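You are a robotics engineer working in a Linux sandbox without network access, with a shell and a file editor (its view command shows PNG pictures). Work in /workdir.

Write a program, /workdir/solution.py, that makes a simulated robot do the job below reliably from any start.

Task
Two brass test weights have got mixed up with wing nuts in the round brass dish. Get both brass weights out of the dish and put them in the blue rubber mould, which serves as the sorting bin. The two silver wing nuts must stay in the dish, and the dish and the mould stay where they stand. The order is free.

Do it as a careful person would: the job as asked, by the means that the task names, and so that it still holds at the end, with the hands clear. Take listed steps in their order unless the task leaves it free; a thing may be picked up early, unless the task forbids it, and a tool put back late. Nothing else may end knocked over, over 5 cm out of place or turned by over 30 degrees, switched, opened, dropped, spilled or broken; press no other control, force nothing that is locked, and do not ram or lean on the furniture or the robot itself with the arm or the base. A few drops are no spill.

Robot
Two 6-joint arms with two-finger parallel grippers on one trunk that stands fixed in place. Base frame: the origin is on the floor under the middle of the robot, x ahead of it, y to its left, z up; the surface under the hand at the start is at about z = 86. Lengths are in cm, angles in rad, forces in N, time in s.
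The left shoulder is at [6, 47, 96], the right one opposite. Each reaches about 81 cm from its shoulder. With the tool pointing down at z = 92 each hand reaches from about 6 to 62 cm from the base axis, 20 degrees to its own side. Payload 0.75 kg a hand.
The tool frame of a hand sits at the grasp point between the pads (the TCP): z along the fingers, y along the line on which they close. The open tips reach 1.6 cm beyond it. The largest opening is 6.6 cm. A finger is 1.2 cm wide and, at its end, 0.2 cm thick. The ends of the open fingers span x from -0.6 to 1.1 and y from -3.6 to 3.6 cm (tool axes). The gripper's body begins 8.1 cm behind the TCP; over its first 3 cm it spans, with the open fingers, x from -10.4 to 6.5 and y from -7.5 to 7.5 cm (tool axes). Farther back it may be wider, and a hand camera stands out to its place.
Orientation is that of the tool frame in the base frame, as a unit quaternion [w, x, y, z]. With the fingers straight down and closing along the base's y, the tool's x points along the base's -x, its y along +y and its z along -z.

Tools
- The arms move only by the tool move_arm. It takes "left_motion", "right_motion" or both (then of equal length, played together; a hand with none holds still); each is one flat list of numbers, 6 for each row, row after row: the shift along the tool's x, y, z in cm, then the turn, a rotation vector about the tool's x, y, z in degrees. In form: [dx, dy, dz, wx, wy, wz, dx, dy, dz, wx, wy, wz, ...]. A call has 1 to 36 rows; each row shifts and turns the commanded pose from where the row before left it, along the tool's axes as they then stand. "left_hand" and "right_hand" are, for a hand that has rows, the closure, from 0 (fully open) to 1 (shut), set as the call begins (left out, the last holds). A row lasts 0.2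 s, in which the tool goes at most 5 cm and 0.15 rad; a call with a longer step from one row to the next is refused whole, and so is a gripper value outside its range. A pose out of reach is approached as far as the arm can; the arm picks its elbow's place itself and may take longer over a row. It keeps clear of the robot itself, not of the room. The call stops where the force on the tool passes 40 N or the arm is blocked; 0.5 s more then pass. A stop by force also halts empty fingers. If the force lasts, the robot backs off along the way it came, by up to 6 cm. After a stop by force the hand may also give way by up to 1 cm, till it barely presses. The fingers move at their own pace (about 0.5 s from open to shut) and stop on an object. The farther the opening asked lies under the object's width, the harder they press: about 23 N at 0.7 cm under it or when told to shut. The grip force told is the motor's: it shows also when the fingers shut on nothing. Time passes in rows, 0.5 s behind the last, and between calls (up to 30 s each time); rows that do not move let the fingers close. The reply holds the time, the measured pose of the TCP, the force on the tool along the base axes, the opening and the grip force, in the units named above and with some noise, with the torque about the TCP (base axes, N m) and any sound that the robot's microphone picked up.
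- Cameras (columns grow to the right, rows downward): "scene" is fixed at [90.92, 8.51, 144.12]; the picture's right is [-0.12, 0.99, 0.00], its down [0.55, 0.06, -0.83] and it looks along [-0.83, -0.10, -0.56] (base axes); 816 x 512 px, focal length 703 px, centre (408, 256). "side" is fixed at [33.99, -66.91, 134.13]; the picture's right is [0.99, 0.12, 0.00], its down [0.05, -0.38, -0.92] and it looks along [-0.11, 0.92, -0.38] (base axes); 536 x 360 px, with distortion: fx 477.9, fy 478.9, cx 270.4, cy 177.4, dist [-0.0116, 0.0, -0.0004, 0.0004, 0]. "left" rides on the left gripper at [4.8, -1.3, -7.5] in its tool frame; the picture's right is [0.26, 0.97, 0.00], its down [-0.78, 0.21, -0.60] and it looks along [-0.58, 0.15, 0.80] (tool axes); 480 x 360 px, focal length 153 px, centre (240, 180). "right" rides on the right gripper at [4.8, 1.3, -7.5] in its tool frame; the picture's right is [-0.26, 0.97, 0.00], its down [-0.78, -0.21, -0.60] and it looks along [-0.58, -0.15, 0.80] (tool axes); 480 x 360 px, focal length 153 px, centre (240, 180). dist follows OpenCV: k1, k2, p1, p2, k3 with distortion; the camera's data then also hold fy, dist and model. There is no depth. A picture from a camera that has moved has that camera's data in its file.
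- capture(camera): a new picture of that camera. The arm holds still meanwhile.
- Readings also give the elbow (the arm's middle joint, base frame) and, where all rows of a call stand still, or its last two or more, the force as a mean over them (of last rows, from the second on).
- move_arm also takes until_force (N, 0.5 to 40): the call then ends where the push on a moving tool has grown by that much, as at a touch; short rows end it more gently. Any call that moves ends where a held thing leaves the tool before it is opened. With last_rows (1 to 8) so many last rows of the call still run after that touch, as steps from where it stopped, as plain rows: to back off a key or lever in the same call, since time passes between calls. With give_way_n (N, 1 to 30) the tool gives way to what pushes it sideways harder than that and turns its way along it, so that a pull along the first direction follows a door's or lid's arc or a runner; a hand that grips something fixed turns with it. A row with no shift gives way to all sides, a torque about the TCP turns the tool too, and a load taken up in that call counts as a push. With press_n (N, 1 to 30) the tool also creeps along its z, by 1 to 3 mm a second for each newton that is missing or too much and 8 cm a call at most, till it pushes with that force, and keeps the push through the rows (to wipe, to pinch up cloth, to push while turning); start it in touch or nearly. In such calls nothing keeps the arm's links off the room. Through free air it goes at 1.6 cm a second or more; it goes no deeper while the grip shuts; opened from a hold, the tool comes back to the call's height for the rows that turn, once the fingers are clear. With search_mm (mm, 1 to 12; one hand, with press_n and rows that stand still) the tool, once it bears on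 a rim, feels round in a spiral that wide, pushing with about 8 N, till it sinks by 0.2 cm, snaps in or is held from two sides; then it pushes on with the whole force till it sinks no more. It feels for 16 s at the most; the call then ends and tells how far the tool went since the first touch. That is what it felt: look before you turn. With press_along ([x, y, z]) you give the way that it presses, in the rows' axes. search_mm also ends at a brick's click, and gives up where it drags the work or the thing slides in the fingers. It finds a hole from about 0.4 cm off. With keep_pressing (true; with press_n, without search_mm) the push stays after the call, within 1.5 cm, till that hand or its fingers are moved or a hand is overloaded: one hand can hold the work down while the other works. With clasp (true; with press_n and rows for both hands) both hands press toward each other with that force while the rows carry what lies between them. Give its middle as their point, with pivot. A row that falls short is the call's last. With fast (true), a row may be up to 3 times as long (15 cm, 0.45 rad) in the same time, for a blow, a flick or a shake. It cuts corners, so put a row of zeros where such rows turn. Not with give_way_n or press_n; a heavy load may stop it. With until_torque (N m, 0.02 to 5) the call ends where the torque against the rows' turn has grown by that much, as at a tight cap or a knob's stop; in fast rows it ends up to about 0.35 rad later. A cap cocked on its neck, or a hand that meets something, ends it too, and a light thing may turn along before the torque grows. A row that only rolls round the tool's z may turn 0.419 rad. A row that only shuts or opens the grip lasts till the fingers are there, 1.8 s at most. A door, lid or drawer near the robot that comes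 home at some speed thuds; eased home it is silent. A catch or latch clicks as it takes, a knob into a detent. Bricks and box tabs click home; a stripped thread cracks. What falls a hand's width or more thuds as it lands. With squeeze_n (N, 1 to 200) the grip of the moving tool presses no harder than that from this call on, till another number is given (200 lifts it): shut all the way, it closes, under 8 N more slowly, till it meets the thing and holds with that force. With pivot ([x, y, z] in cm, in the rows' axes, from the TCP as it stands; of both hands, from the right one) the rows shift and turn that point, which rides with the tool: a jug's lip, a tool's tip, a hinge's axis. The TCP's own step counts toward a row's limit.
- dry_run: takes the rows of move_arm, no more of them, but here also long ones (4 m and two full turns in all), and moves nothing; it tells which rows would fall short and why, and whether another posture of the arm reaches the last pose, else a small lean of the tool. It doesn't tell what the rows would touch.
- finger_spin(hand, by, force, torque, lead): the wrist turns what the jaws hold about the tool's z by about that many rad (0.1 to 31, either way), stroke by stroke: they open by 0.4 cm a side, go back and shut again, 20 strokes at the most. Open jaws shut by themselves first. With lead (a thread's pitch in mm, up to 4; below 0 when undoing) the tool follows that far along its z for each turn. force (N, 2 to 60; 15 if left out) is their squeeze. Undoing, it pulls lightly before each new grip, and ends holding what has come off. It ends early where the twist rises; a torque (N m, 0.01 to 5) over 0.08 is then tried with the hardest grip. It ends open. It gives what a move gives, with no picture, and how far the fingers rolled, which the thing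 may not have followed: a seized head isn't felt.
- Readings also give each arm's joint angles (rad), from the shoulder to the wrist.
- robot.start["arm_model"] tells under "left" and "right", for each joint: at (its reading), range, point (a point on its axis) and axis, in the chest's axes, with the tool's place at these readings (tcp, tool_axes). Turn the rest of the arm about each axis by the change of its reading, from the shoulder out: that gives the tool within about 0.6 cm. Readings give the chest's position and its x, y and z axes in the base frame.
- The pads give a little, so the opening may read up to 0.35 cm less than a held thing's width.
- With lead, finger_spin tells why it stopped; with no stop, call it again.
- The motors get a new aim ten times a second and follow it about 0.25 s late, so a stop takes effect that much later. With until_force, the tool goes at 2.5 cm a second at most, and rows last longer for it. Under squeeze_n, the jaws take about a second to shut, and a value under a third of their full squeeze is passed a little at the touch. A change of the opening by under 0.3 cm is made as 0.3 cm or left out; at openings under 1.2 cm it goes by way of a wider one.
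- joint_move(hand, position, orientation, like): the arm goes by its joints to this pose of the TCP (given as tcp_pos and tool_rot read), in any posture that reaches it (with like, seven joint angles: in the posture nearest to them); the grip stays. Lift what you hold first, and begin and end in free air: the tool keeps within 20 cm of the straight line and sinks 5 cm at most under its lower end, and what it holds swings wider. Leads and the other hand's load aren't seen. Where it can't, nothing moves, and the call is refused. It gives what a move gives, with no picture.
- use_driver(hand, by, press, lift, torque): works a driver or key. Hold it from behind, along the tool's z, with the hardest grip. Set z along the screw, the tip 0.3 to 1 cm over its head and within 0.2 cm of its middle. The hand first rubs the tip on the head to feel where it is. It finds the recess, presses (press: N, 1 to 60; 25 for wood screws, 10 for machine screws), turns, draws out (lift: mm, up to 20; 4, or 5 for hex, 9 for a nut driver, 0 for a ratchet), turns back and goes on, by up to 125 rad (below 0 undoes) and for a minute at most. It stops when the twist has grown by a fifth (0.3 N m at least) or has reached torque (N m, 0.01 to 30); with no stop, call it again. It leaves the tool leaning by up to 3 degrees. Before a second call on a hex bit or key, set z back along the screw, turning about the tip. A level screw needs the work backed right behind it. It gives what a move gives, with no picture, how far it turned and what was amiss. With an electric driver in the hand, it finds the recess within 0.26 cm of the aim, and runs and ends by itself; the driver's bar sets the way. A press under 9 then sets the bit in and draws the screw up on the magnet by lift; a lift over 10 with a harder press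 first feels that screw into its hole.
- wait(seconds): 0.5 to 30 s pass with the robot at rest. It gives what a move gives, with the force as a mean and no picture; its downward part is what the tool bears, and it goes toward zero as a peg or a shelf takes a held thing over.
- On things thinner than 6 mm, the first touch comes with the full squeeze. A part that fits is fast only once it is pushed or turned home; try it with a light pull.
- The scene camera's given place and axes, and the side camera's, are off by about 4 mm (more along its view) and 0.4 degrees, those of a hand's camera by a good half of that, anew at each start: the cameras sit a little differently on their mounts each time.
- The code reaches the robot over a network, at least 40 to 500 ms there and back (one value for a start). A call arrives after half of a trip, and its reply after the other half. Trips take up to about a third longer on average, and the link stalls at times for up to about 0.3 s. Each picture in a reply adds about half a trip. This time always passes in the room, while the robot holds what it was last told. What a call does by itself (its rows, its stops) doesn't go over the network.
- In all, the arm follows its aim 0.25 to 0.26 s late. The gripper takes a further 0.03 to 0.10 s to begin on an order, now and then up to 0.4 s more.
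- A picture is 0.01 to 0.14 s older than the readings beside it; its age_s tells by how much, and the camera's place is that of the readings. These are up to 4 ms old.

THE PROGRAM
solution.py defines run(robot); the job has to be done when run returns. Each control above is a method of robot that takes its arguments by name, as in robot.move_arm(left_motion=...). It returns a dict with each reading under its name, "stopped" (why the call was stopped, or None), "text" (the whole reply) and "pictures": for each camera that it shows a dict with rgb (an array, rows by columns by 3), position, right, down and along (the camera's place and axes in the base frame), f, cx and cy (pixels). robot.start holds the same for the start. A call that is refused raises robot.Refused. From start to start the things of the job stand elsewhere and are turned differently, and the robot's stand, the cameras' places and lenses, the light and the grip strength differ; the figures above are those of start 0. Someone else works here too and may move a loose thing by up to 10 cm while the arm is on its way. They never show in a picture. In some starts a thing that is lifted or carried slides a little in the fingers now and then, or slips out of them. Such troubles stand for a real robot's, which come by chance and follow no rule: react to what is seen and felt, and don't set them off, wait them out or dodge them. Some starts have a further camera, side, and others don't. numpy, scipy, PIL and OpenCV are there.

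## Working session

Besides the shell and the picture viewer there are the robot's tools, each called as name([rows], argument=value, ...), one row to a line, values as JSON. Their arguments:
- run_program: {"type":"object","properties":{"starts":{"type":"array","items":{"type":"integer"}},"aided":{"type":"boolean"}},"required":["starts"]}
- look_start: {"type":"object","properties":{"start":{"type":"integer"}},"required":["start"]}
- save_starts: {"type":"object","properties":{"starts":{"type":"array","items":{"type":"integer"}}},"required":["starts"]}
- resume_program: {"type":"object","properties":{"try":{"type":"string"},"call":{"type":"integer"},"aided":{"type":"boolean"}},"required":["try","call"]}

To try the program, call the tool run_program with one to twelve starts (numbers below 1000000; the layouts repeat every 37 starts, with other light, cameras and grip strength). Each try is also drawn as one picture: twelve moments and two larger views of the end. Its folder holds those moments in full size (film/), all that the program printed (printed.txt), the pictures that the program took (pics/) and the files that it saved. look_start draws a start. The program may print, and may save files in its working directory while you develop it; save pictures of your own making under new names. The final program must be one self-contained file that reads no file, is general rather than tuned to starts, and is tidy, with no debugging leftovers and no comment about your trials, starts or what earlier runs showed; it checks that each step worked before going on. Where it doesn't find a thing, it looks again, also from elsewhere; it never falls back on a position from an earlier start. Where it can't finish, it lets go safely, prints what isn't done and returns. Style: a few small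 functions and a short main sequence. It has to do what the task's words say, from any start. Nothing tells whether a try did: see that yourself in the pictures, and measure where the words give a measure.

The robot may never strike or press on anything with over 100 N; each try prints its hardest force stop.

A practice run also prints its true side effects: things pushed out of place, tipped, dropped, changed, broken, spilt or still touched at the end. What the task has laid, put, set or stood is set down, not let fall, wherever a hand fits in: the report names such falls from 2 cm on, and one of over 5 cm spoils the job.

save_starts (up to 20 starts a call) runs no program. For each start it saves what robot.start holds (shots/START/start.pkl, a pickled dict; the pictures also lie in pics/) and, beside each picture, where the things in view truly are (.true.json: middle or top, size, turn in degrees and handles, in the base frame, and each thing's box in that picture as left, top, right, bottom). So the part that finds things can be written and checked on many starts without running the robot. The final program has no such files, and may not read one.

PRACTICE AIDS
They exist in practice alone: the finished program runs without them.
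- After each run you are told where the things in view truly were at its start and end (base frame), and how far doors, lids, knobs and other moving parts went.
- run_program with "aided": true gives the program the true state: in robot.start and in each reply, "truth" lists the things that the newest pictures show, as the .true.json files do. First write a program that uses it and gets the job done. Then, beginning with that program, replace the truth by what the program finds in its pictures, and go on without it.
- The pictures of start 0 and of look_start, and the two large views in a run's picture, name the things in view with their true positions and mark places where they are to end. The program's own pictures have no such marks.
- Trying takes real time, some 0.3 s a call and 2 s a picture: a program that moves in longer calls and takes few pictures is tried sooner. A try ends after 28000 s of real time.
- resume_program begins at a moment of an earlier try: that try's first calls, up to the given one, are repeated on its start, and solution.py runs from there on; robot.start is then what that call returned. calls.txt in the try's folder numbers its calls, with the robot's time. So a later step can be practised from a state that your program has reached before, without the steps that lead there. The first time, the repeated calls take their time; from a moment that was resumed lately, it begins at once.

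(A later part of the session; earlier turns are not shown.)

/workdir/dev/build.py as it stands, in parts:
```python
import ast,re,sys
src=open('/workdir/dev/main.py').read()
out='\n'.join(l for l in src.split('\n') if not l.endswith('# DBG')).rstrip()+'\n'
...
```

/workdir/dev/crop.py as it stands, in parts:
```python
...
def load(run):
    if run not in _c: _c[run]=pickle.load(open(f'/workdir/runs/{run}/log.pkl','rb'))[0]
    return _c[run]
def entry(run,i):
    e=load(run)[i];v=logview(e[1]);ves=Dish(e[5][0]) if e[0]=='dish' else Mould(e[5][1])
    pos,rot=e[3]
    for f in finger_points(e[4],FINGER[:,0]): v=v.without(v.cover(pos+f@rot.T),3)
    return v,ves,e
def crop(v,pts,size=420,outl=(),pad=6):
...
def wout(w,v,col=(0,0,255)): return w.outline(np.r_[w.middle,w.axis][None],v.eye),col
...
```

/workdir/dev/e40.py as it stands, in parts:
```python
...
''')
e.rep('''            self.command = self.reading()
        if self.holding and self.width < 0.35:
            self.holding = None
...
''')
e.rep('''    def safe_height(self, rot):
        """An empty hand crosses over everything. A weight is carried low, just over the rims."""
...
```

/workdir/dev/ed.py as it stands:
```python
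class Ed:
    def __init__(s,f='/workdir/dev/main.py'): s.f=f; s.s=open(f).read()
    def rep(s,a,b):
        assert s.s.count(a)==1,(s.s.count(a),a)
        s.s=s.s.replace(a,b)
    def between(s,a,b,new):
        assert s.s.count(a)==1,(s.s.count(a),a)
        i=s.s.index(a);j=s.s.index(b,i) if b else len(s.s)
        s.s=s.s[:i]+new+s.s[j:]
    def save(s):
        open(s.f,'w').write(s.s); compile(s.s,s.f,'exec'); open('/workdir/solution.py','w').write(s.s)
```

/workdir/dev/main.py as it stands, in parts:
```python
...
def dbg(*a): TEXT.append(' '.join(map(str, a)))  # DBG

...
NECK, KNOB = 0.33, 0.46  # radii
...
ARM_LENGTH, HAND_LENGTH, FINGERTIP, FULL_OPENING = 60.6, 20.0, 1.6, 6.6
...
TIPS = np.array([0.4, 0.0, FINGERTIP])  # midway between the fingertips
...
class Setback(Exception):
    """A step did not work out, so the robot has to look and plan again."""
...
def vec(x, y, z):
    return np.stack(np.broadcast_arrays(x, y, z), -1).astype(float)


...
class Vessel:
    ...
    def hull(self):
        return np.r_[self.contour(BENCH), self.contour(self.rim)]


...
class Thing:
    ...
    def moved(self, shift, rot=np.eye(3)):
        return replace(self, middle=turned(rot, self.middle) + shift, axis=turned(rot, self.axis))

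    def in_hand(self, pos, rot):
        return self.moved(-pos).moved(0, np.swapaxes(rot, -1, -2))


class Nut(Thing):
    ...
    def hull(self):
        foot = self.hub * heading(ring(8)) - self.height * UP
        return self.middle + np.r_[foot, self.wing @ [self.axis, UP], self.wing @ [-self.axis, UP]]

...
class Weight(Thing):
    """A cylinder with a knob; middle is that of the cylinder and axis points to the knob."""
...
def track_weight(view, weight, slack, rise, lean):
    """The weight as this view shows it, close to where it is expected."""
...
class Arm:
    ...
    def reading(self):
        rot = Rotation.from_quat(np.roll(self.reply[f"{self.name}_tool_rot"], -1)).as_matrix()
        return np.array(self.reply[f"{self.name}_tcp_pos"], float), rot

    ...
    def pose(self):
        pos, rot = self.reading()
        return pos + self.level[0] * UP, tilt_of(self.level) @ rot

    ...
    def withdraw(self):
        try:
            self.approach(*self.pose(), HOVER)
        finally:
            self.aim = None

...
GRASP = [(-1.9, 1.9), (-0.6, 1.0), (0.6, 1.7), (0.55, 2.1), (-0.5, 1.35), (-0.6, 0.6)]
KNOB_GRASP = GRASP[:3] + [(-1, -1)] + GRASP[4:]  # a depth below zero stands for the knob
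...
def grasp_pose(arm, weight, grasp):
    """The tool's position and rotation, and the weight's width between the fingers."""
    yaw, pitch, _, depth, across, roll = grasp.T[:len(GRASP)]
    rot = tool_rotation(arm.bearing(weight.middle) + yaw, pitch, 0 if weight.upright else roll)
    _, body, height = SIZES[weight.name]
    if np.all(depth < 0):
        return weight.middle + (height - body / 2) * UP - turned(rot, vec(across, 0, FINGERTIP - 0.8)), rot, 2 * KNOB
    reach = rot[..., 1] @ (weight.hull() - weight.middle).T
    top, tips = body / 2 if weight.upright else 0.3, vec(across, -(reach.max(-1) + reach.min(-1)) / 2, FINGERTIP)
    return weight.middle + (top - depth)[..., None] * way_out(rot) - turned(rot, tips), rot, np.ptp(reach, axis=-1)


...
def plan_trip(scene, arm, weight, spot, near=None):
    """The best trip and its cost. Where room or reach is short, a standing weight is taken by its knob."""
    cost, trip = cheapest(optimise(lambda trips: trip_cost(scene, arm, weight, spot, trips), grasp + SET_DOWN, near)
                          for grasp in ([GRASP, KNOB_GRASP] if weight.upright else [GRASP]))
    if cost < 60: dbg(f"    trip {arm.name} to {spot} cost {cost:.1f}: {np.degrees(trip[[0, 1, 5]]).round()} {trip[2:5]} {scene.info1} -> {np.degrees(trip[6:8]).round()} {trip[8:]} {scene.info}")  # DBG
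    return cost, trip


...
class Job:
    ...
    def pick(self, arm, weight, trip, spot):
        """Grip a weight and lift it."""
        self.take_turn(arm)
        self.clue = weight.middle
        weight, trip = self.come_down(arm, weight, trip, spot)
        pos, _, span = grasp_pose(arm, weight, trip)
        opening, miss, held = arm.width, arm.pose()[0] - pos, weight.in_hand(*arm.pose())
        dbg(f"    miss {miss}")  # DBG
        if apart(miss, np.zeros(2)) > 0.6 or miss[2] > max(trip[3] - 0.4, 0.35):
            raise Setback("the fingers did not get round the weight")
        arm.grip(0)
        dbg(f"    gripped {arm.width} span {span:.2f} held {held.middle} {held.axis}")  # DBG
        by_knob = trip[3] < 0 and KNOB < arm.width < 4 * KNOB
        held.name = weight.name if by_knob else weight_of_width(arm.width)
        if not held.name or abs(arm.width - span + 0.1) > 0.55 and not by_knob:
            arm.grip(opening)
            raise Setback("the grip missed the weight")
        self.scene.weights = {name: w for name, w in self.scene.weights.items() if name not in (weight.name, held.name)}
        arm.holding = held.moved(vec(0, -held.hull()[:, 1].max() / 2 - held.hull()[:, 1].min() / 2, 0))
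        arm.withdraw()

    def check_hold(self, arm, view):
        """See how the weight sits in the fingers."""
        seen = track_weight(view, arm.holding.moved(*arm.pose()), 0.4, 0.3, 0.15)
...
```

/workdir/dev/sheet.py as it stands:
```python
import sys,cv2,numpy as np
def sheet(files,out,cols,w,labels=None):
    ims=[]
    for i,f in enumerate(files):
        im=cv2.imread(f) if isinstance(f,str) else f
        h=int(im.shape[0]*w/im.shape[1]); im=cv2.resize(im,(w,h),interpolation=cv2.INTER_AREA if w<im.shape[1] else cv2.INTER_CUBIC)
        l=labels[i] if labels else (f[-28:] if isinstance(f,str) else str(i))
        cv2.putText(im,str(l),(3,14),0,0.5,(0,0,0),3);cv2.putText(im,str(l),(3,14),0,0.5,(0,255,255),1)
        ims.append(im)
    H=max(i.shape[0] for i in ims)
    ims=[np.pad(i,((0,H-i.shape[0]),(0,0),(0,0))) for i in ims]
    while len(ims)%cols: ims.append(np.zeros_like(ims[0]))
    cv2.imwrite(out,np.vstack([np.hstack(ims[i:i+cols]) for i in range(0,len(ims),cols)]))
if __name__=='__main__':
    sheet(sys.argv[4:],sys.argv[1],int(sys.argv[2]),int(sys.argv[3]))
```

```bash
cd /workdir/dev && python3 - <<'E'
s=open('e40.py').read()
a=s.index("e.rep('''            self.command = self.reading()\n        if self.holding")
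b=s.index("e.rep('''    def safe_height")
s=s[:a]+'''e.rep("""        if stopped:
            self.command = self.reading()
""","""        if stopped:
            self.command, self.other.command = self.reading(), self.other.reading()
""")
e.rep("""            raise Setback("the weight slipped out")
""","""            raise Setback("the weight slipped out")
        if self.holding and self.width < 4 * KNOB < width:
            print("The weight slid down to its knob.")
            dbg("    SLID", width, self.width, self.reply["clock"])  # DBG
            self.holding = self.dangling(self.pose()[1])
""")
'''+s[b:]
open('e40.py','w').write(s)
E
python3 e40.py && cat > t43.py <<'E'
from crop import *
L=load('036_start246');ims=[]
for i,e in enumerate(L):
    if e[0]=='mould' and e[4]<1 and i<14:
        v,ves,e=entry('036_start246',i);pos,rot=e[3]
        w=Weight('large',TIPS-(3.65-0.5-1.275)*rot[2],rot[2])
        s=track_weight(v,w.moved(pos,rot),0.4,0.3,0.15);h=s.in_hand(pos,rot)
        print(i,w.middle,w.axis,'->',h.middle,h.axis,round(s.score,2))
E
python3 t43.py; diff main_v7.py main.py; cmp main.py ../solution.py
```

```text
5 [0.11 0.03 3.45] [ 0.15 -0.02 -0.99] -> [-0.43 -0.68  3.71] [ 0.26  0.   -0.96] 0.43
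6 [ 0.11 -0.01  3.45] [ 0.15  0.01 -0.99] -> [-0.3  -0.49  3.07] [ 0.1  -0.01 -0.99] 0.28
7 [0.01 0.01 3.43] [ 0.21 -0.01 -0.98] -> [-0.73 -0.11  3.27] [ 0.33 -0.02 -0.94] 0.5
8 [0.13 0.04 3.46] [ 0.14 -0.02 -0.99] -> [0.76 0.74 3.22] [ 0.19 -0.05 -0.98] 0.35
9 [0.11 0.   3.45] [ 0.16 -0.   -0.99] -> [-0.23  0.    3.01] [ 0.14 -0.08 -0.99] 0.5
10 [0.07 0.03 3.45] [ 0.17 -0.02 -0.98] -> [-0.51 -0.15  3.02] [ 0.32 -0.07 -0.95] 0.61
11 [ 0.04 -0.06  3.44] [ 0.19  0.03 -0.98] -> [-0.46 -0.04  3.55] [ 0.29 -0.02 -0.96] 0.8
12 [-0.01 -0.02  3.43] [ 0.22  0.01 -0.98] -> [-0.28 -0.02  3.24] [ 0.29 -0.05 -0.96] 0.9
13 [-0.04 -0.08  3.42] [ 0.23  0.04 -0.97] -> [-0.29 -0.06  3.51] [ 0.28 -0.05 -0.96] 0.86
572c572
<         self.robot, self.name, self.reply = robot, name, robot.start
---
>         self.robot, self.name, self.reply, self.other = robot, name, robot.start, None
641a642
>         width = self.width
645c646
<             self.command = self.reading()
---
>             self.command, self.other.command = self.reading(), self.other.reading()
649a651,654
>         if self.holding and self.width < 4 * KNOB < width:
>             print("The weight slid down to its knob.")
>             dbg("    SLID", width, self.width, self.reply["clock"])  # DBG
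>             self.holding = self.dangling(self.pose()[1])
706a712,716
>     def dangling(self, rot):
>         """The held weight as it would hang from the fingertips by its knob."""
>         _, body, height = SIZES[self.holding.name]
>         return replace(self.holding, middle=TIPS - (height - 0.5 - body / 2) * rot[2], axis=rot[2])
> 
708c718
<         """An empty hand crosses over everything. A weight is carried low, just over the rims."""
---
>         """An empty hand crosses over everything. A weight is carried low, but clears the rims even if it slides."""
711c721,722
<         return max(Dish.rim + 1.5 - (self.holding.hull() @ rot[2]).min(), TALLEST + 0.5 - self.camera @ rot[2])
---
>         held, slid = ((weight.hull() @ rot[2]).min() for weight in (self.holding, self.dangling(rot)))
>         return max(Dish.rim + 1.5 - held, Dish.rim + 0.6 - slid, TALLEST + 0.5 - self.camera @ rot[2])
797c808
<             inside = [thing for thing in things.values() if old.outside(thing.middle) < 0]
---
>             inside = [thing for thing in things.values() if self.vessel_at(thing.middle) is old]
1076c1087,1088
<         self.arms = [Arm(robot, name) for name in HANDS]
---
>         left, right = self.arms = [Arm(robot, name) for name in HANDS]
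>         left.other, right.other = right, left
```

```bash
cd /workdir/dev && cat > t44.py <<'E'
from crop import *
L=load('036_start246');ims=[];lab=[]
for i in (4,5,7,9,11,12):
    v,ves,e=entry('036_start246',i);pos,rot=e[3]
    w=Weight('large',TIPS-(3.65-0.5-1.275)*rot[2],rot[2]).moved(pos,rot)
    ims.append(crop(v,w.hull(),260,[wout(w,v)],pad=25));lab.append(i)
sheet(ims,'a.png',6,260,lab)
E
python3 t44.py
```

```text
(no output)
```

View /workdir/dev/a.png

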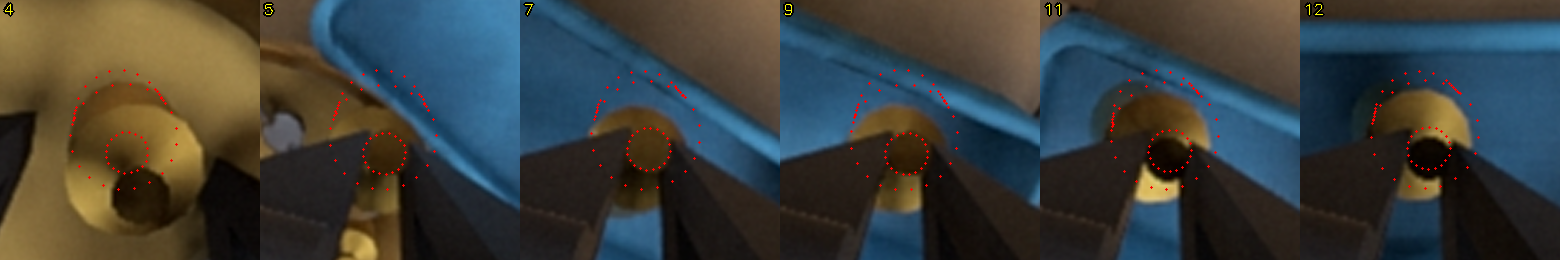

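run_program(starts=[246,242], aided=true)

```text
start 246: the program ran to its end; ended at 121 s after 77 calls; force stops 0; side effects: none; picture: runs/042_start246/film.png
truly, at the start (base frame, cm): middle test weight middle [46.3, 8.0, 88.0], turned 6.0 degrees; soap mould middle [48.1, 22.1, 88.5], turned 176.0 degrees; large test weight middle [41.7, 3.5, 88.2], turned 6.0 degrees; diesel injector middle [42.2, 33.3, 92.5], turned 6.0 degrees; diesel injector middle [41.8, 37.3, 92.5], turned 6.0 degrees; diesel injector middle [41.4, 41.2, 92.5], turned 6.0 degrees; diesel injector middle [41.0, 45.2, 92.5], turned 6.0 degrees; injector rack middle [41.6, 39.3, 88.0], turned 6.0 degrees; brass dish middle [44.0, 5.7, 88.9], turned 6.0 degrees; wing nut middle [41.3, 8.0, 87.2], turned 6.0 degrees; wing nut middle [46.7, 3.5, 87.2], turned 6.0 degrees; workshop rag middle [46.6, -27.2, 86.1], its own corners [[40.3, -37.3, 86.1], [54.9, -35.2, 86.1], [52.6, -17.6, 86.1], [38.0, -19.8, 86.2]], 100% lying open; injector tester pump lever middle [68.5, 33.9, 109.9], turned to -0.0 degrees (shut 0.0, open 40.0); rusty pipe nipple middle [38.6, 58.9, 87.3], turned 96.0 degrees; rusty coach bolt middle [37.5, 64.5, 86.9], turned 96.0 degrees; pressure pipe union middle [73.1, 39.9, 108.0], turned to 85.0 degrees (shut 0.0, open 85.0)
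truly, at the end (base frame, cm): middle test weight middle [49.9, 21.0, 88.1], turned -104.0 degrees; soap mould middle [48.1, 22.1, 88.5], turned 176.0 degrees; large test weight middle [46.6, 23.6, 88.3], turned -131.0 degrees; diesel injector middle [42.2, 33.3, 92.5], turned 6.0 degrees; diesel injector middle [41.8, 37.3, 92.5], turned 6.0 degrees; vice crank middle [33.9, -52.0, 94.3], turned to 0.0 degrees (shut 0.0, open 360.0); diesel injector middle [41.4, 41.2, 92.5], turned 6.0 degrees; diesel injector middle [41.0, 45.2, 92.5], turned 6.0 degrees; injector rack middle [41.6, 39.3, 88.0], turned 6.0 degrees; bench vice jaw middle [45.2, -50.8, 94.3], slid to 0.0 (shut 0.0, open 5.6); workshop rag middle [46.6, -27.2, 86.1], its own corners [[40.3, -37.3, 86.1], [54.9, -35.2, 86.1], [52.6, -17.6, 86.1], [38.0, -19.8, 86.2]], 100% lying open; rusty pipe nipple middle [38.6, 58.9, 87.3], turned 96.0 degrees; wing nut middle [41.3, 8.0, 87.2], turned 6.0 degrees; brass dish middle [44.0, 5.7, 88.9], turned 6.0 degrees; rusty coach bolt middle [37.5, 64.5, 86.9], turned 96.0 degrees; wing nut middle [46.7, 3.5, 87.2], turned 6.0 degrees
truly, parts that move: injector tester pump lever turns from 0 (shut) to 40 (open) degrees: -0 at the start, -0 to -0 on the way, -0 at the end; pressure pipe union turns from 0 (shut) to 85 (open) degrees: 85 at the start, 85 to 85 on the way, 85 at the end; vice crank turns from 0 (shut) to 360 (open) degrees: 0 at the start, 0 to 0 on the way, 0 at the end; bench vice jaw slides from 0 (shut) to 56 (open) mm: 0 at the start, 0 to 0 on the way, 0 at the end; battery charger switch turns from 0 (shut) to 70 (open) degrees: -0 at the start, -0 to -0 on the way, -0 at the end; blow booth door turns from 0 (shut) to 105 (open) degrees: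 0 at the start, 0 to 0 on the way, 0 at the end
The large weight is in the mould.
The small weight is in the mould.

start 242: the program ran to its end; ended at 310 s after 172 calls; force stops 0; side effects: none; picture: runs/042_start242/film.png
truly, at the start (base frame, cm): middle test weight middle [47.8, -5.9, 88.0], turned -3.0 degrees; soap mould middle [47.5, 14.7, 88.5], turned -166.0 degrees; large test weight middle [42.6, -9.7, 88.2], turned -3.0 degrees; wing nut middle [42.8, -5.2, 87.2], turned -3.0 degrees; brass dish middle [45.2, -7.8, 88.9], turned -3.0 degrees; diesel injector middle [47.6, 24.3, 92.5], turned -3.0 degrees; wing nut middle [47.6, -10.4, 87.2], turned -3.0 degrees; diesel injector middle [47.8, 28.3, 92.5], turned -3.0 degrees; diesel injector middle [48.0, 32.3, 92.5], turned -3.0 degrees; injector rack middle [47.9, 30.3, 88.0], turned -3.0 degrees; diesel injector middle [48.2, 36.3, 92.5], turned -3.0 degrees; workshop rag middle [43.1, -36.2, 86.1], its own corners [[35.4, -45.2, 86.1], [50.2, -45.3, 86.1], [50.4, -27.6, 86.1], [35.7, -27.5, 86.2]], 100% lying open
truly, at the end (base frame, cm): middle test weight middle [49.1, 14.0, 88.1], turned 20.0 degrees; soap mould middle [47.5, 14.7, 88.5], turned -166.0 degrees; large test weight middle [45.2, 12.8, 88.3], turned 14.0 degrees; diesel injector middle [48.0, 32.3, 92.5], turned -3.0 degrees; diesel injector middle [47.8, 28.3, 92.5], turned -3.0 degrees; diesel injector middle [48.2, 36.3, 92.5], turned -3.0 degrees; workshop rag middle [43.1, -36.2, 86.1], its own corners [[35.4, -45.2, 86.1], [50.2, -45.3, 86.1], [50.4, -27.6, 86.1], [35.7, -27.5, 86.2]], 100% lying open; diesel injector middle [47.6, 24.3, 92.5], turned -3.0 degrees; vice crank middle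 [26.9, -58.8, 94.3], turned to 0.0 degrees (shut 0.0, open 360.0); injector rack middle [47.9, 30.3, 88.0], turned -3.0 degrees; bench vice jaw middle [38.3, -59.4, 94.3], slid to 0.0 (shut 0.0, open 5.6); rusty pipe nipple middle [47.8, 50.1, 87.3], turned 87.0 degrees; brass dish middle [45.2, -7.8, 88.9], turned -3.0 degrees; wing nut middle [47.6, -10.4, 87.2], turned -3.0 degrees; rusty coach bolt middle [47.5, 55.9, 86.9], turned 88.0 degrees; wing nut middle [42.8, -5.2, 87.2], turned -3.0 degrees
truly, parts that move: vice crank turns from 0 (shut) to 360 (open) degrees: 0 at the start, 0 to 0 on the way, 0 at the end; bench vice jaw slides from 0 (shut) to 56 (open) mm: 0 at the start, 0 to 0 on the way, 0 at the end; battery charger switch turns from 0 (shut) to 70 (open) degrees: -0 at the start, -0 to -0 on the way, -0 at the end; blow booth door turns from 0 (shut) to 105 (open) degrees: 0 at the start, 0 to 0 on the way, 0 at the end; injector tester pump lever turns from 0 (shut) to 40 (open) degrees: -0 at the start, -0 to -0 on the way, -0 at the end; pressure pipe union turns from 0 (shut) to 85 (open) degrees: 85 at the start, 85 to 85 on the way, 85 at the end
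Looking again: the small weight is no longer where it was.
Looking again: the weight slipped out.
Looking again: the weight slipped out.
The large weight is in the mould.
The small weight is in the mould.
```

```bash
cd /workdir && python3 - <<'E'
s=open('dev/main.py').read()
a='([GRASP, KNOB_GRASP] if weight.upright else [GRASP])'
assert a in s
s=s.replace(a,'([KNOB_GRASP] if weight.upright else [GRASP])').replace('vec(across, 0, FINGERTIP - 0.8)','vec(across, 0, FINGERTIP - 0.55)')
a='''/ 2, 0))
        arm.withdraw()
'''
assert s.count(a)==1
s=s.replace(a,'''/ 2, 0))
        arm.holding = arm.holding.moved(2.6 * arm.holding.axis)
        arm.reply[f"{arm.name}_gripper_width"] = 2.4
        arm.withdraw()
''')
open('solution.py','w').write(s); open('dev/harness_slid.py','w').write(s); print('written')
E
```

```text
written
```

run_program(starts=[246,240], aided=true)

```text
start 246: the program ran to its end; ended at 124 s after 91 calls; force stops 0; side effects: none; picture: runs/043_start246/film.png
truly, at the start (base frame, cm): middle test weight middle [46.3, 8.0, 88.0], turned 6.0 degrees; soap mould middle [48.1, 22.1, 88.5], turned 176.0 degrees; large test weight middle [41.7, 3.5, 88.2], turned 6.0 degrees; diesel injector middle [42.2, 33.3, 92.5], turned 6.0 degrees; diesel injector middle [41.8, 37.3, 92.5], turned 6.0 degrees; diesel injector middle [41.4, 41.2, 92.5], turned 6.0 degrees; diesel injector middle [41.0, 45.2, 92.5], turned 6.0 degrees; injector rack middle [41.6, 39.3, 88.0], turned 6.0 degrees; brass dish middle [44.0, 5.7, 88.9], turned 6.0 degrees; wing nut middle [41.3, 8.0, 87.2], turned 6.0 degrees; wing nut middle [46.7, 3.5, 87.2], turned 6.0 degrees; workshop rag middle [46.6, -27.2, 86.1], its own corners [[40.3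, -37.3, 86.1], [54.9, -35.2, 86.1], [52.6, -17.6, 86.1], [38.0, -19.8, 86.2]], 100% lying open; injector tester pump lever middle [68.5, 33.9, 109.9], turned to -0.0 degrees (shut 0.0, open 40.0); rusty pipe nipple middle [38.6, 58.9, 87.3], turned 96.0 degrees; rusty coach bolt middle [37.5, 64.5, 86.9], turned 96.0 degrees; pressure pipe union middle [73.1, 39.9, 108.0], turned to 85.0 degrees (shut 0.0, open 85.0)
truly, at the end (base frame, cm): middle test weight middle [49.9, 22.0, 88.1], turned 9.0 degrees; soap mould middle [48.1, 22.1, 88.5], turned 176.0 degrees; large test weight middle [45.4, 22.3, 88.3], turned 33.0 degrees; diesel injector middle [42.2, 33.3, 92.5], turned 6.0 degrees; diesel injector middle [41.8, 37.3, 92.5], turned 6.0 degrees; vice crank middle [33.9, -52.0, 94.3], turned to 0.0 degrees (shut 0.0, open 360.0); diesel injector middle [41.4, 41.2, 92.5], turned 6.0 degrees; diesel injector middle [41.0, 45.2, 92.5], turned 6.0 degrees; injector rack middle [41.6, 39.3, 88.0], turned 6.0 degrees; bench vice jaw middle [45.2, -50.8, 94.3], slid to 0.0 (shut 0.0, open 5.6); workshop rag middle [46.6, -27.2, 86.1], its own corners [[40.3, -37.3, 86.1], [54.9, -35.2, 86.1], [52.6, -17.6, 86.1], [38.0, -19.8, 86.2]], 100% lying open; rusty pipe nipple middle [38.6, 58.9, 87.3], turned 96.0 degrees; wing nut middle [41.3, 8.0, 87.2], turned 6.0 degrees; brass dish middle [44.0, 5.7, 88.9], turned 6.0 degrees; rusty coach bolt middle [37.5, 64.5, 86.9], turned 96.0 degrees; wing nut middle [46.8, 3.5, 87.2], turned 6.0 degrees
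truly, parts that move: injector tester pump lever turns from 0 (shut) to 40 (open) degrees: -0 at the start, -0 to -0 on the way, -0 at the end; pressure pipe union turns from 0 (shut) to 85 (open) degrees: 85 at the start, 85 to 85 on the way, 85 at the end; vice crank turns from 0 (shut) to 360 (open) degrees: 0 at the start, 0 to 0 on the way, 0 at the end; bench vice jaw slides from 0 (shut) to 56 (open) mm: 0 at the start, 0 to 0 on the way, 0 at the end; battery charger switch turns from 0 (shut) to 70 (open) degrees: -0 at the start, -0 to -0 on the way, -0 at the end; blow booth door turns from 0 (shut) to 105 (open) degrees: 0 at the start, 0 to 0 on the way, 0 at the end; gauge valve turns from 0 (shut) to 90 (open) degrees: 0 at the start, 0 to 0 on the way, 0 at the end
The weight slid down to its knob.
Looking again: the weight slipped out.
The weight slid down to its knob.
The large weight is in the mould.
The small weight is in the mould.

start 240: the program ran to its end; ended at 139 s after 103 calls; force stops 0; side effects: none; picture: runs/043_start240/film.png
truly, at the start (base frame, cm): middle test weight middle [40.3, -11.4, 88.0], turned -3.0 degrees; soap mould middle [38.3, 1.2, 88.5], turned -30.0 degrees; large test weight middle [35.1, -15.2, 88.2], turned -3.0 degrees; brass dish middle [37.7, -13.3, 88.9], turned -3.0 degrees; wing nut middle [35.3, -10.7, 87.2], turned -3.0 degrees; wing nut middle [40.1, -15.9, 87.2], turned -3.0 degrees; diesel injector middle [45.7, 24.4, 92.5], turned -3.0 degrees; workshop rag middle [41.1, -36.1, 86.1], its own corners [[33.4, -45.1, 86.1], [48.1, -45.2, 86.1], [48.4, -27.5, 86.1], [33.7, -27.5, 86.2]], 100% lying open; diesel injector middle [45.9, 28.4, 92.5], turned -3.0 degrees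; diesel injector middle [46.1, 32.4, 92.5], turned -3.0 degrees; injector rack middle [46.0, 30.4, 88.0], turned -3.0 degrees; diesel injector middle [46.3, 36.4, 92.5], turned -3.0 degrees; blow booth door middle [61.8, -39.6, 97.7], turned to 0.0 degrees (shut 0.0, open 105.0); battery charger switch middle [68.8, -14.8, 90.5], turned to -0.0 degrees (shut 0.0, open 70.0); vice crank middle [24.8, -58.7, 94.3], turned to 0.0 degrees (shut 0.0, open 360.0); bench vice jaw middle [36.2, -59.3, 94.3], slid to 0.0 (shut 0.0, open 5.6)
truly, at the end (base frame, cm): middle test weight middle [35.9, 0.4, 88.1], turned 0.0 degrees; soap mould middle [38.2, 0.3, 88.5], turned -36.0 degrees; large test weight middle [39.3, -1.8, 88.1], turned -65.0 degrees; diesel injector middle [46.1, 32.4, 92.5], turned -3.0 degrees; diesel injector middle [45.9, 28.4, 92.5], turned -3.0 degrees; diesel injector middle [46.3, 36.4, 92.5], turned -3.0 degrees; diesel injector middle [45.7, 24.4, 92.5], turned -3.0 degrees; workshop rag middle [41.1, -36.1, 86.1], its own corners [[33.4, -45.1, 86.1], [48.1, -45.2, 86.1], [48.4, -27.5, 86.1], [33.7, -27.5, 86.2]], 100% lying open; vice crank middle [24.8, -58.7, 94.3], turned to 0.0 degrees (shut 0.0, open 360.0); injector rack middle [46.0, 30.4, 88.0], turned -3.0 degrees; bench vice jaw middle [36.2, -59.3, 94.3], slid to 0.0 (shut 0.0, open 5.6); brass dish middle [37.7, -13.4, 88.9], turned -3.0 degrees; wing nut middle [40.1, -15.3, 87.2], turned -28.0 degrees; wing nut middle [35.3, -10.8, 87.2], turned -3.0 degrees; rusty pipe nipple middle [45.9, 50.2, 87.3], turned 87.0 degrees; rusty coach bolt middle [45.6, 55.9, 86.9], turned 87.0 degrees
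truly, parts that move: blow booth door turns from 0 (shut) to 105 (open) degrees: 0 at the start, 0 to 0 on the way, 0 at the end; battery charger switch turns from 0 (shut) to 70 (open) degrees: -0 at the start, -0 to -0 on the way, -0 at the end; vice crank turns from 0 (shut) to 360 (open) degrees: 0 at the start, 0 to 0 on the way, 0 at the end; bench vice jaw slides from 0 (shut) to 56 (open) mm: 0 at the start, 0 to 0 on the way, 0 at the end; injector tester pump lever turns from 0 (shut) to 40 (open) degrees: -0 at the start, -0 to -0 on the way, -0 at the end
Looking again: the weight slipped out.
The weight slid down to its knob.
The large weight is in the mould.
The small weight is in the mould.
```

```bash
cd /workdir && grep -h "SLID\|hold \|release\|SETBACK\|gripped" runs/043_start*/dbg.txt | cut -c1-110
```

```text
    gripped 0.86 span 0.92 held [ 0.61 -0.    3.29] [-0.08  0.02 -1.  ]
SETBACK the weight slipped out
    gripped 0.86 span 0.92 held [ 0.51 -0.15  2.97] [-0.07  0.01 -1.  ]
    SLID 2.4 0.86 52.7
    hold [ 0.4  -0.09  3.16] [-0.01  0.01 -1.  ] width 0.86
    hold [ 0.28 -0.13  3.41] [-0.04  0.01 -1.  ] width 0.86
    hold [ 0.49 -0.06  3.01] [-0.06  0.02 -1.  ] width 0.86
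    hold [ 0.49 -0.06  3.01] [-0.06  0.02 -1.  ] width 0.86
    release at [35.4   1.64 87.91] [-0.01  0.02  1.  ] fall 0.29
    gripped 2.48 span 2.53 held [ 0.41 -0.09  0.83] [-1.   -0.02  0.05]
    hold [-2.19 -0.04  0.95] [-1.   -0.02  0.05] width 2.48
    hold [-2.19 -0.04  0.95] [-1.   -0.02  0.05] width 2.52
    hold [-2.19 -0.04  0.95] [-1.   -0.02  0.05] width 2.48
    hold [-2.19 -0.04  0.95] [-1.   -0.02  0.05] width 2.48
    release at [40.15  0.73 88.54] [ 0.56  0.83 -0.07] fall 0.70
    gripped 0.88 span 0.92 held [0.69 0.06 3.49] [-0.12 -0.02 -0.99]
    SLID 2.4 0.88 28.7
    hold [0.64 0.07 3.62] [-0.1  -0.01 -1.  ] width 0.88
    hold [0.63 0.04 3.44] [-0.09 -0.01 -1.  ] width 0.88
    hold [0.68 0.04 3.75] [-0.09 -0.01 -1.  ] width 0.88
    hold [0.63 0.01 3.69] [-0.08  0.02 -1.  ] width 0.88
    release at [45.7  22.2  88.13] [0.01 0.02 1.  ] fall 0.33
    gripped 0.86 span 0.92 held [0.66 0.14 3.09] [-0.17 -0.   -0.99]
SETBACK the weight slipped out
    gripped 0.83 span 0.92 held [ 0.49 -0.01  3.09] [-0.08 -0.04 -1.  ]
    SLID 2.4 0.83 95.5
    hold [0.49 0.11 3.21] [-0.07 -0.03 -1.  ] width 0.83
    hold [0.51 0.07 3.11] [-0.06 -0.02 -1.  ] width 0.83
    hold [0.49 0.11 3.05] [-0.05 -0.04 -1.  ] width 0.83
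    hold [0.43 0.14 3.21] [-0.05 -0.04 -1.  ] width 0.83
    release at [50.25 22.04 87.71] [-0.02 -0.03  1.  ] fall 0.07
```

```bash
cd /workdir && python3 - <<'E'
import sys; sys.path.insert(0,'dev')
from ed import Ed
e=Ed()
e.rep('''        """Play rows and tell whether they ran out. A stretched arm's own friction can read as a push and stop it."""
''','''        """Play rows and tell whether they ran out.

        A stop sets both arms' commands to their readings. A stretched arm's own friction can read as a push.
        """
''')
e.save()
E
python3 dev/build.py /workdir/solution.py && cp solution.py dev/final_v3.py && diff dev/final_v2.py solution.py | grep -c '^[<>]'; grep -c DBG solution.py
```

```text
/workdir/solution.py 1384 lines
long fn outline 28
28
0
```

run_program(starts=[248,249,250,251,252,253,254,255,256,257,258,259])

```text
start 248: the program ran to its end; ended at 139 s after 77 calls; force stops 0; side effects: none; picture: runs/044_start248/film.png
truly, at the start (base frame, cm): middle test weight middle [42.0, -1.6, 88.0], turned 4.0 degrees; soap mould middle [33.6, 11.3, 88.5], turned -169.0 degrees; large test weight middle [37.2, -5.9, 88.2], turned 4.0 degrees; diesel injector middle [38.9, 23.6, 92.5], turned 4.0 degrees; diesel injector middle [38.6, 27.6, 92.5], turned 4.0 degrees; wing nut middle [36.9, -1.4, 87.2], turned 4.0 degrees; brass dish middle [39.6, -3.7, 88.9], turned 4.0 degrees; diesel injector middle [38.4, 31.6, 92.5], turned 4.0 degrees; wing nut middle [42.2, -6.0, 87.2], turned 4.0 degrees; injector rack middle [38.5, 29.6, 88.0], turned 4.0 degrees; diesel injector middle [38.1, 35.6, 92.5], turned 4.0 degrees; workshop rag middle [40.9, -37.0, 86.1], its own corners [[34.2, -46.8, 86.1], [48.9,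 -45.3, 86.1], [47.3, -27.7, 86.1], [32.6, -29.2, 86.2]], 100% lying open; injector tester pump lever middle [65.2, 23.2, 109.9], turned to -0.0 degrees (shut 0.0, open 40.0); rusty pipe nipple middle [36.3, 49.3, 87.3], turned 94.0 degrees; battery charger switch middle [66.1, -12.8, 90.5], turned to -0.0 degrees (shut 0.0, open 70.0)
truly, at the end (base frame, cm): middle test weight middle [32.1, 12.6, 88.1], turned 71.0 degrees; soap mould middle [33.6, 11.3, 88.5], turned -169.0 degrees; large test weight middle [35.5, 10.6, 88.3], turned 42.0 degrees; diesel injector middle [38.4, 31.6, 92.5], turned 4.0 degrees; diesel injector middle [38.1, 35.6, 92.5], turned 4.0 degrees; diesel injector middle [38.6, 27.6, 92.5], turned 4.0 degrees; diesel injector middle [38.9, 23.6, 92.5], turned 4.0 degrees; injector rack middle [38.5, 29.6, 88.0], turned 4.0 degrees; workshop rag middle [40.9, -37.0, 86.1], its own corners [[34.2, -46.8, 86.1], [48.9, -45.3, 86.1], [47.3, -27.7, 86.1], [32.6, -29.2, 86.2]], 100% lying open; rusty pipe nipple middle [36.3, 49.3, 87.3], turned 94.0 degrees; vice crank middle [27.2, -61.3, 94.3], turned to 0.0 degrees (shut 0.0, open 360.0); rusty coach bolt middle [35.4, 55.0, 86.9], turned 94.0 degrees; bench vice jaw middle [38.6, -60.6, 94.3], slid to 0.0 (shut 0.0, open 5.6); rusty hinge strap middle [35.5, 61.5, 86.4], turned 94.0 degrees; wing nut middle [42.2, -6.0, 87.2], turned 4.0 degrees; brass dish middle [39.6, -3.7, 88.9], turned 4.0 degrees
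truly, parts that move: injector tester pump lever turns from 0 (shut) to 40 (open) degrees: -0 at the start, -0 to -0 on the way, -0 at the end; battery charger switch turns from 0 (shut) to 70 (open) degrees: -0 at the start, -0 to -0 on the way, -0 at the end; vice crank turns from 0 (shut) to 360 (open) degrees: 0 at the start, 0 to 0 on the way, 0 at the end; bench vice jaw slides from 0 (shut) to 56 (open) mm: 0 at the start, 0 to 0 on the way, 0 at the end; pressure pipe union turns from 0 (shut) to 85 (open) degrees: 85 at the start, 85 to 85 on the way, 85 at the end; wire wheel switch turns from 0 (shut) to 70 (open) degrees: 0 at the start, 0 to 0 on the way, 0 at the end; blow booth door turns from 0 (shut) to 105 (open) degrees: 0 at the start, 0 to 0 on the way, 0 at the end
The large weight is in the mould.
The small weight is in the mould.

start 249: the program ran to its end; ended at 101 s after 75 calls; force stops 0; side effects: none; picture: runs/044_start249/film.png
truly, at the start (base frame, cm): middle test weight middle [53.0, -14.3, 88.0], turned -3.0 degrees; soap mould middle [45.1, 4.1, 88.5], turned 109.0 degrees; large test weight middle [47.8, -18.1, 88.2], turned -3.0 degrees; wing nut middle [48.0, -13.6, 87.2], turned -3.0 degrees; brass dish middle [50.4, -16.2, 88.9], turned -3.0 degrees; wing nut middle [52.8, -18.8, 87.2], turned -3.0 degrees; workshop rag middle [48.7, -35.7, 86.1], its own corners [[41.0, -44.7, 86.1], [55.8, -44.8, 86.1], [56.1, -27.1, 86.1], [41.3, -27.0, 86.2]], 100% lying open; diesel injector middle [53.3, 24.8, 92.5], turned -3.0 degrees; diesel injector middle [53.5, 28.8, 92.5], turned -3.0 degrees; diesel injector middle [53.7, 32.8, 92.5], turned -3.0 degrees; vice crank middle [32.5, -58.3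, 94.3], turned to 0.0 degrees (shut 0.0, open 360.0); injector rack middle [53.6, 30.8, 88.0], turned -3.0 degrees
truly, at the end (base frame, cm): middle test weight middle [45.5, 7.3, 88.1], turned 5.0 degrees; soap mould middle [45.1, 4.1, 88.5], turned 109.0 degrees; large test weight middle [46.2, 2.4, 88.3], turned -20.0 degrees; vice crank middle [32.5, -58.3, 94.3], turned to 0.0 degrees (shut 0.0, open 360.0); workshop rag middle [48.7, -35.7, 86.1], its own corners [[41.0, -44.7, 86.1], [55.8, -44.8, 86.1], [56.1, -27.1, 86.1], [41.3, -27.0, 86.2]], 100% lying open; diesel injector middle [53.5, 28.8, 92.5], turned -3.0 degrees; diesel injector middle [53.7, 32.8, 92.5], turned -3.0 degrees; diesel injector middle [53.3, 24.8, 92.5], turned -3.0 degrees; diesel injector middle [53.9, 36.8, 92.5], turned -3.0 degrees; bench vice jaw middle [43.8, -58.8, 94.3], slid to 0.0 (shut 0.0, open 5.6); injector rack middle [53.6, 30.8, 88.0], turned -3.0 degrees; brass dish middle [50.4, -16.2, 88.9], turned -3.0 degrees; wing nut middle [48.0, -13.6, 87.2], turned -3.0 degrees; wing nut middle [52.8, -18.8, 87.2], turned -3.0 degrees; rusty pipe nipple middle [53.5, 50.6, 87.3], turned 87.0 degrees; rusty coach bolt middle [53.3, 56.3, 86.9], turned 87.0 degrees
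truly, parts that move: vice crank turns from 0 (shut) to 360 (open) degrees: 0 at the start, 0 to 0 on the way, 0 at the end; bench vice jaw slides from 0 (shut) to 56 (open) mm: 0 at the start, 0 to 0 on the way, 0 at the end; blow booth door turns from 0 (shut) to 105 (open) degrees: 0 at the start, 0 to 0 on the way, 0 at the end; battery charger switch turns from 0 (shut) to 70 (open) degrees: -0 at the start, -0 to -0 on the way, -0 at the end; injector tester pump lever turns from 0 (shut) to 40 (open) degrees: -0 at the start, -0 to -0 on the way, -0 at the end
The large weight is in the mould.
The small weight is in the mould.

start 250: the program ran to its end; ended at 162 s after 102 calls; force stops 0; side effects: none; picture: runs/044_start250/film.png
truly, at the start (base frame, cm): middle test weight middle [53.1, -9.8, 88.0], turned 6.0 degrees; soap mould middle [41.4, 11.5, 88.5], turned 153.0 degrees; large test weight middle [48.5, -14.3, 88.2], turned 6.0 degrees; diesel injector middle [44.7, 25.5, 92.5], turned 6.0 degrees; diesel injector middle [44.4, 29.5, 92.5], turned 6.0 degrees; wing nut middle [48.0, -9.8, 87.2], turned 6.0 degrees; brass dish middle [50.8, -12.1, 88.9], turned 6.0 degrees; diesel injector middle [44.0, 33.5, 92.5], turned 6.0 degrees; wing nut middle [53.5, -14.3, 87.2], turned 6.0 degrees; injector rack middle [44.2, 31.5, 88.0], turned 6.0 degrees; workshop rag middle [48.8, -35.0, 86.1], its own corners [[42.5, -45.0, 86.1], [57.1, -43.0, 86.1], [54.8, -25.5, 86.1], [40.2, -27.5, 86.2]], 100% lying open; diesel injector middle [43.6, 37.5, 92.5], turned 6.0 degrees
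truly, at the end (base frame, cm): middle test weight middle [42.4, 12.9, 88.1], turned 39.0 degrees; soap mould middle [41.4, 11.5, 88.5], turned 153.0 degrees; large test weight middle [42.0, 9.7, 88.3], turned -27.0 degrees; diesel injector middle [44.0, 33.5, 92.5], turned 6.0 degrees; diesel injector middle [43.6, 37.5, 92.5], turned 6.0 degrees; diesel injector middle [44.4, 29.5, 92.5], turned 6.0 degrees; diesel injector middle [44.7, 25.5, 92.5], turned 6.0 degrees; injector rack middle [44.2, 31.5, 88.0], turned 6.0 degrees; rusty pipe nipple middle [41.3, 51.1, 87.3], turned 96.0 degrees; vice crank middle [36.0, -59.7, 94.3], turned to 0.0 degrees (shut 0.0, open 360.0); workshop rag middle [48.8, -35.0, 86.1], its own corners [[42.5, -45.0, 86.1], [57.1, -43.0, 86.1], [54.8, -25.5, 86.1], [40.2, -27.5, 86.2]], 100% lying open; rusty coach bolt middle [40.2, 56.7, 86.9], turned 96.0 degrees; bench vice jaw middle [47.3, -58.6, 94.3], slid to 0.0 (shut 0.0, open 5.6); wing nut middle [48.0, -9.8, 87.2], turned 6.0 degrees; brass dish middle [50.8, -12.1, 88.9], turned 6.0 degrees; rusty hinge strap middle [40.1, 63.3, 86.4], turned 96.0 degrees
truly, parts that move: vice crank turns from 0 (shut) to 360 (open) degrees: 0 at the start, 0 to 0 on the way, 0 at the end; bench vice jaw slides from 0 (shut) to 56 (open) mm: 0 at the start, 0 to 0 on the way, 0 at the end; battery charger switch turns from 0 (shut) to 70 (open) degrees: -0 at the start, -0 to -0 on the way, -0 at the end; blow booth door turns from 0 (shut) to 105 (open) degrees: 0 at the start, 0 to 0 on the way, 0 at the end; injector tester pump lever turns from 0 (shut) to 40 (open) degrees: -0 at the start, -0 to -0 on the way, -0 at the end
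The large weight is in the mould.
The small weight is in the mould.

start 251: the program ran to its end; ended at 116 s after 70 calls; force stops 0; side effects: none; picture: runs/044_start251/film.png
truly, at the start (base frame, cm): middle test weight middle [46.9, -25.4, 88.0], turned -6.0 degrees; soap mould middle [50.4, -9.2, 88.5], turned -9.0 degrees; large test weight middle [41.5, -28.8, 88.2], turned -6.0 degrees; rusty coach bolt middle [46.9, 42.5, 86.9], turned 84.0 degrees; brass dish middle [44.2, -27.1, 88.9], turned -6.0 degrees; wing nut middle [41.9, -24.4, 87.2], turned -6.0 degrees; rusty hinge strap middle [48.1, 48.9, 86.4], turned 84.0 degrees; rusty pipe nipple middle [46.8, 36.8, 87.3], turned 84.0 degrees; wing nut middle [46.4, -29.9, 87.2], turned -6.0 degrees; diesel injector middle [46.4, 22.9, 92.5], turned -6.0 degrees; workshop rag middle [36.9, -49.1, 86.1], its own corners [[28.7, -57.6, 86.1], [43.4, -58.6, 86.1], [44.7, -41.0, 86.1], [30.0, -40.0, 86.2]], 100% lying open; diesel injector middle [45.9, 19.0, 92.5], turned -6.0 degrees; blow booth door middle [57.4, -53.8, 97.7], turned to 0.0 degrees (shut 0.0, open 105.0); diesel injector middle [45.5, 15.0, 92.5], turned -6.0 degrees; injector rack middle [45.7, 17.0, 88.0], turned -6.0 degrees
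truly, at the end (base frame, cm): middle test weight middle [52.6, -8.8, 88.1], turned 22.0 degrees; soap mould middle [50.4, -9.2, 88.5], turned -9.0 degrees; large test weight middle [48.7, -10.0, 88.3], turned 40.0 degrees; diesel injector middle [46.4, 22.9, 92.5], turned -6.0 degrees; wing nut middle [41.9, -24.4, 87.2], turned -6.0 degrees; brass dish middle [44.2, -27.1, 88.9], turned -6.0 degrees; diesel injector middle [45.9, 19.0, 92.5], turned -6.0 degrees; workshop rag middle [36.9, -49.1, 86.1], its own corners [[28.7, -57.6, 86.1], [43.4, -58.6, 86.1], [44.7, -41.0, 86.1], [30.0, -40.0, 86.2]], 100% lying open; wing nut middle [46.4, -29.9, 87.2], turned -6.0 degrees; rusty pipe nipple middle [46.8, 36.8, 87.3], turned 84.0 degrees; diesel injector middle [45.5, 15.0, 92.5], turned -6.0 degrees; rusty coach bolt middle [46.9, 42.5, 86.9], turned 84.0 degrees; injector rack middle [45.7, 17.0, 88.0], turned -6.0 degrees; diesel injector middle [45.1, 11.0, 92.5], turned -6.0 degrees; rusty hinge strap middle [48.1, 48.9, 86.4], turned 84.0 degrees; vice crank middle [19.4, -70.7, 94.3], turned to 0.0 degrees (shut 0.0, open 360.0)
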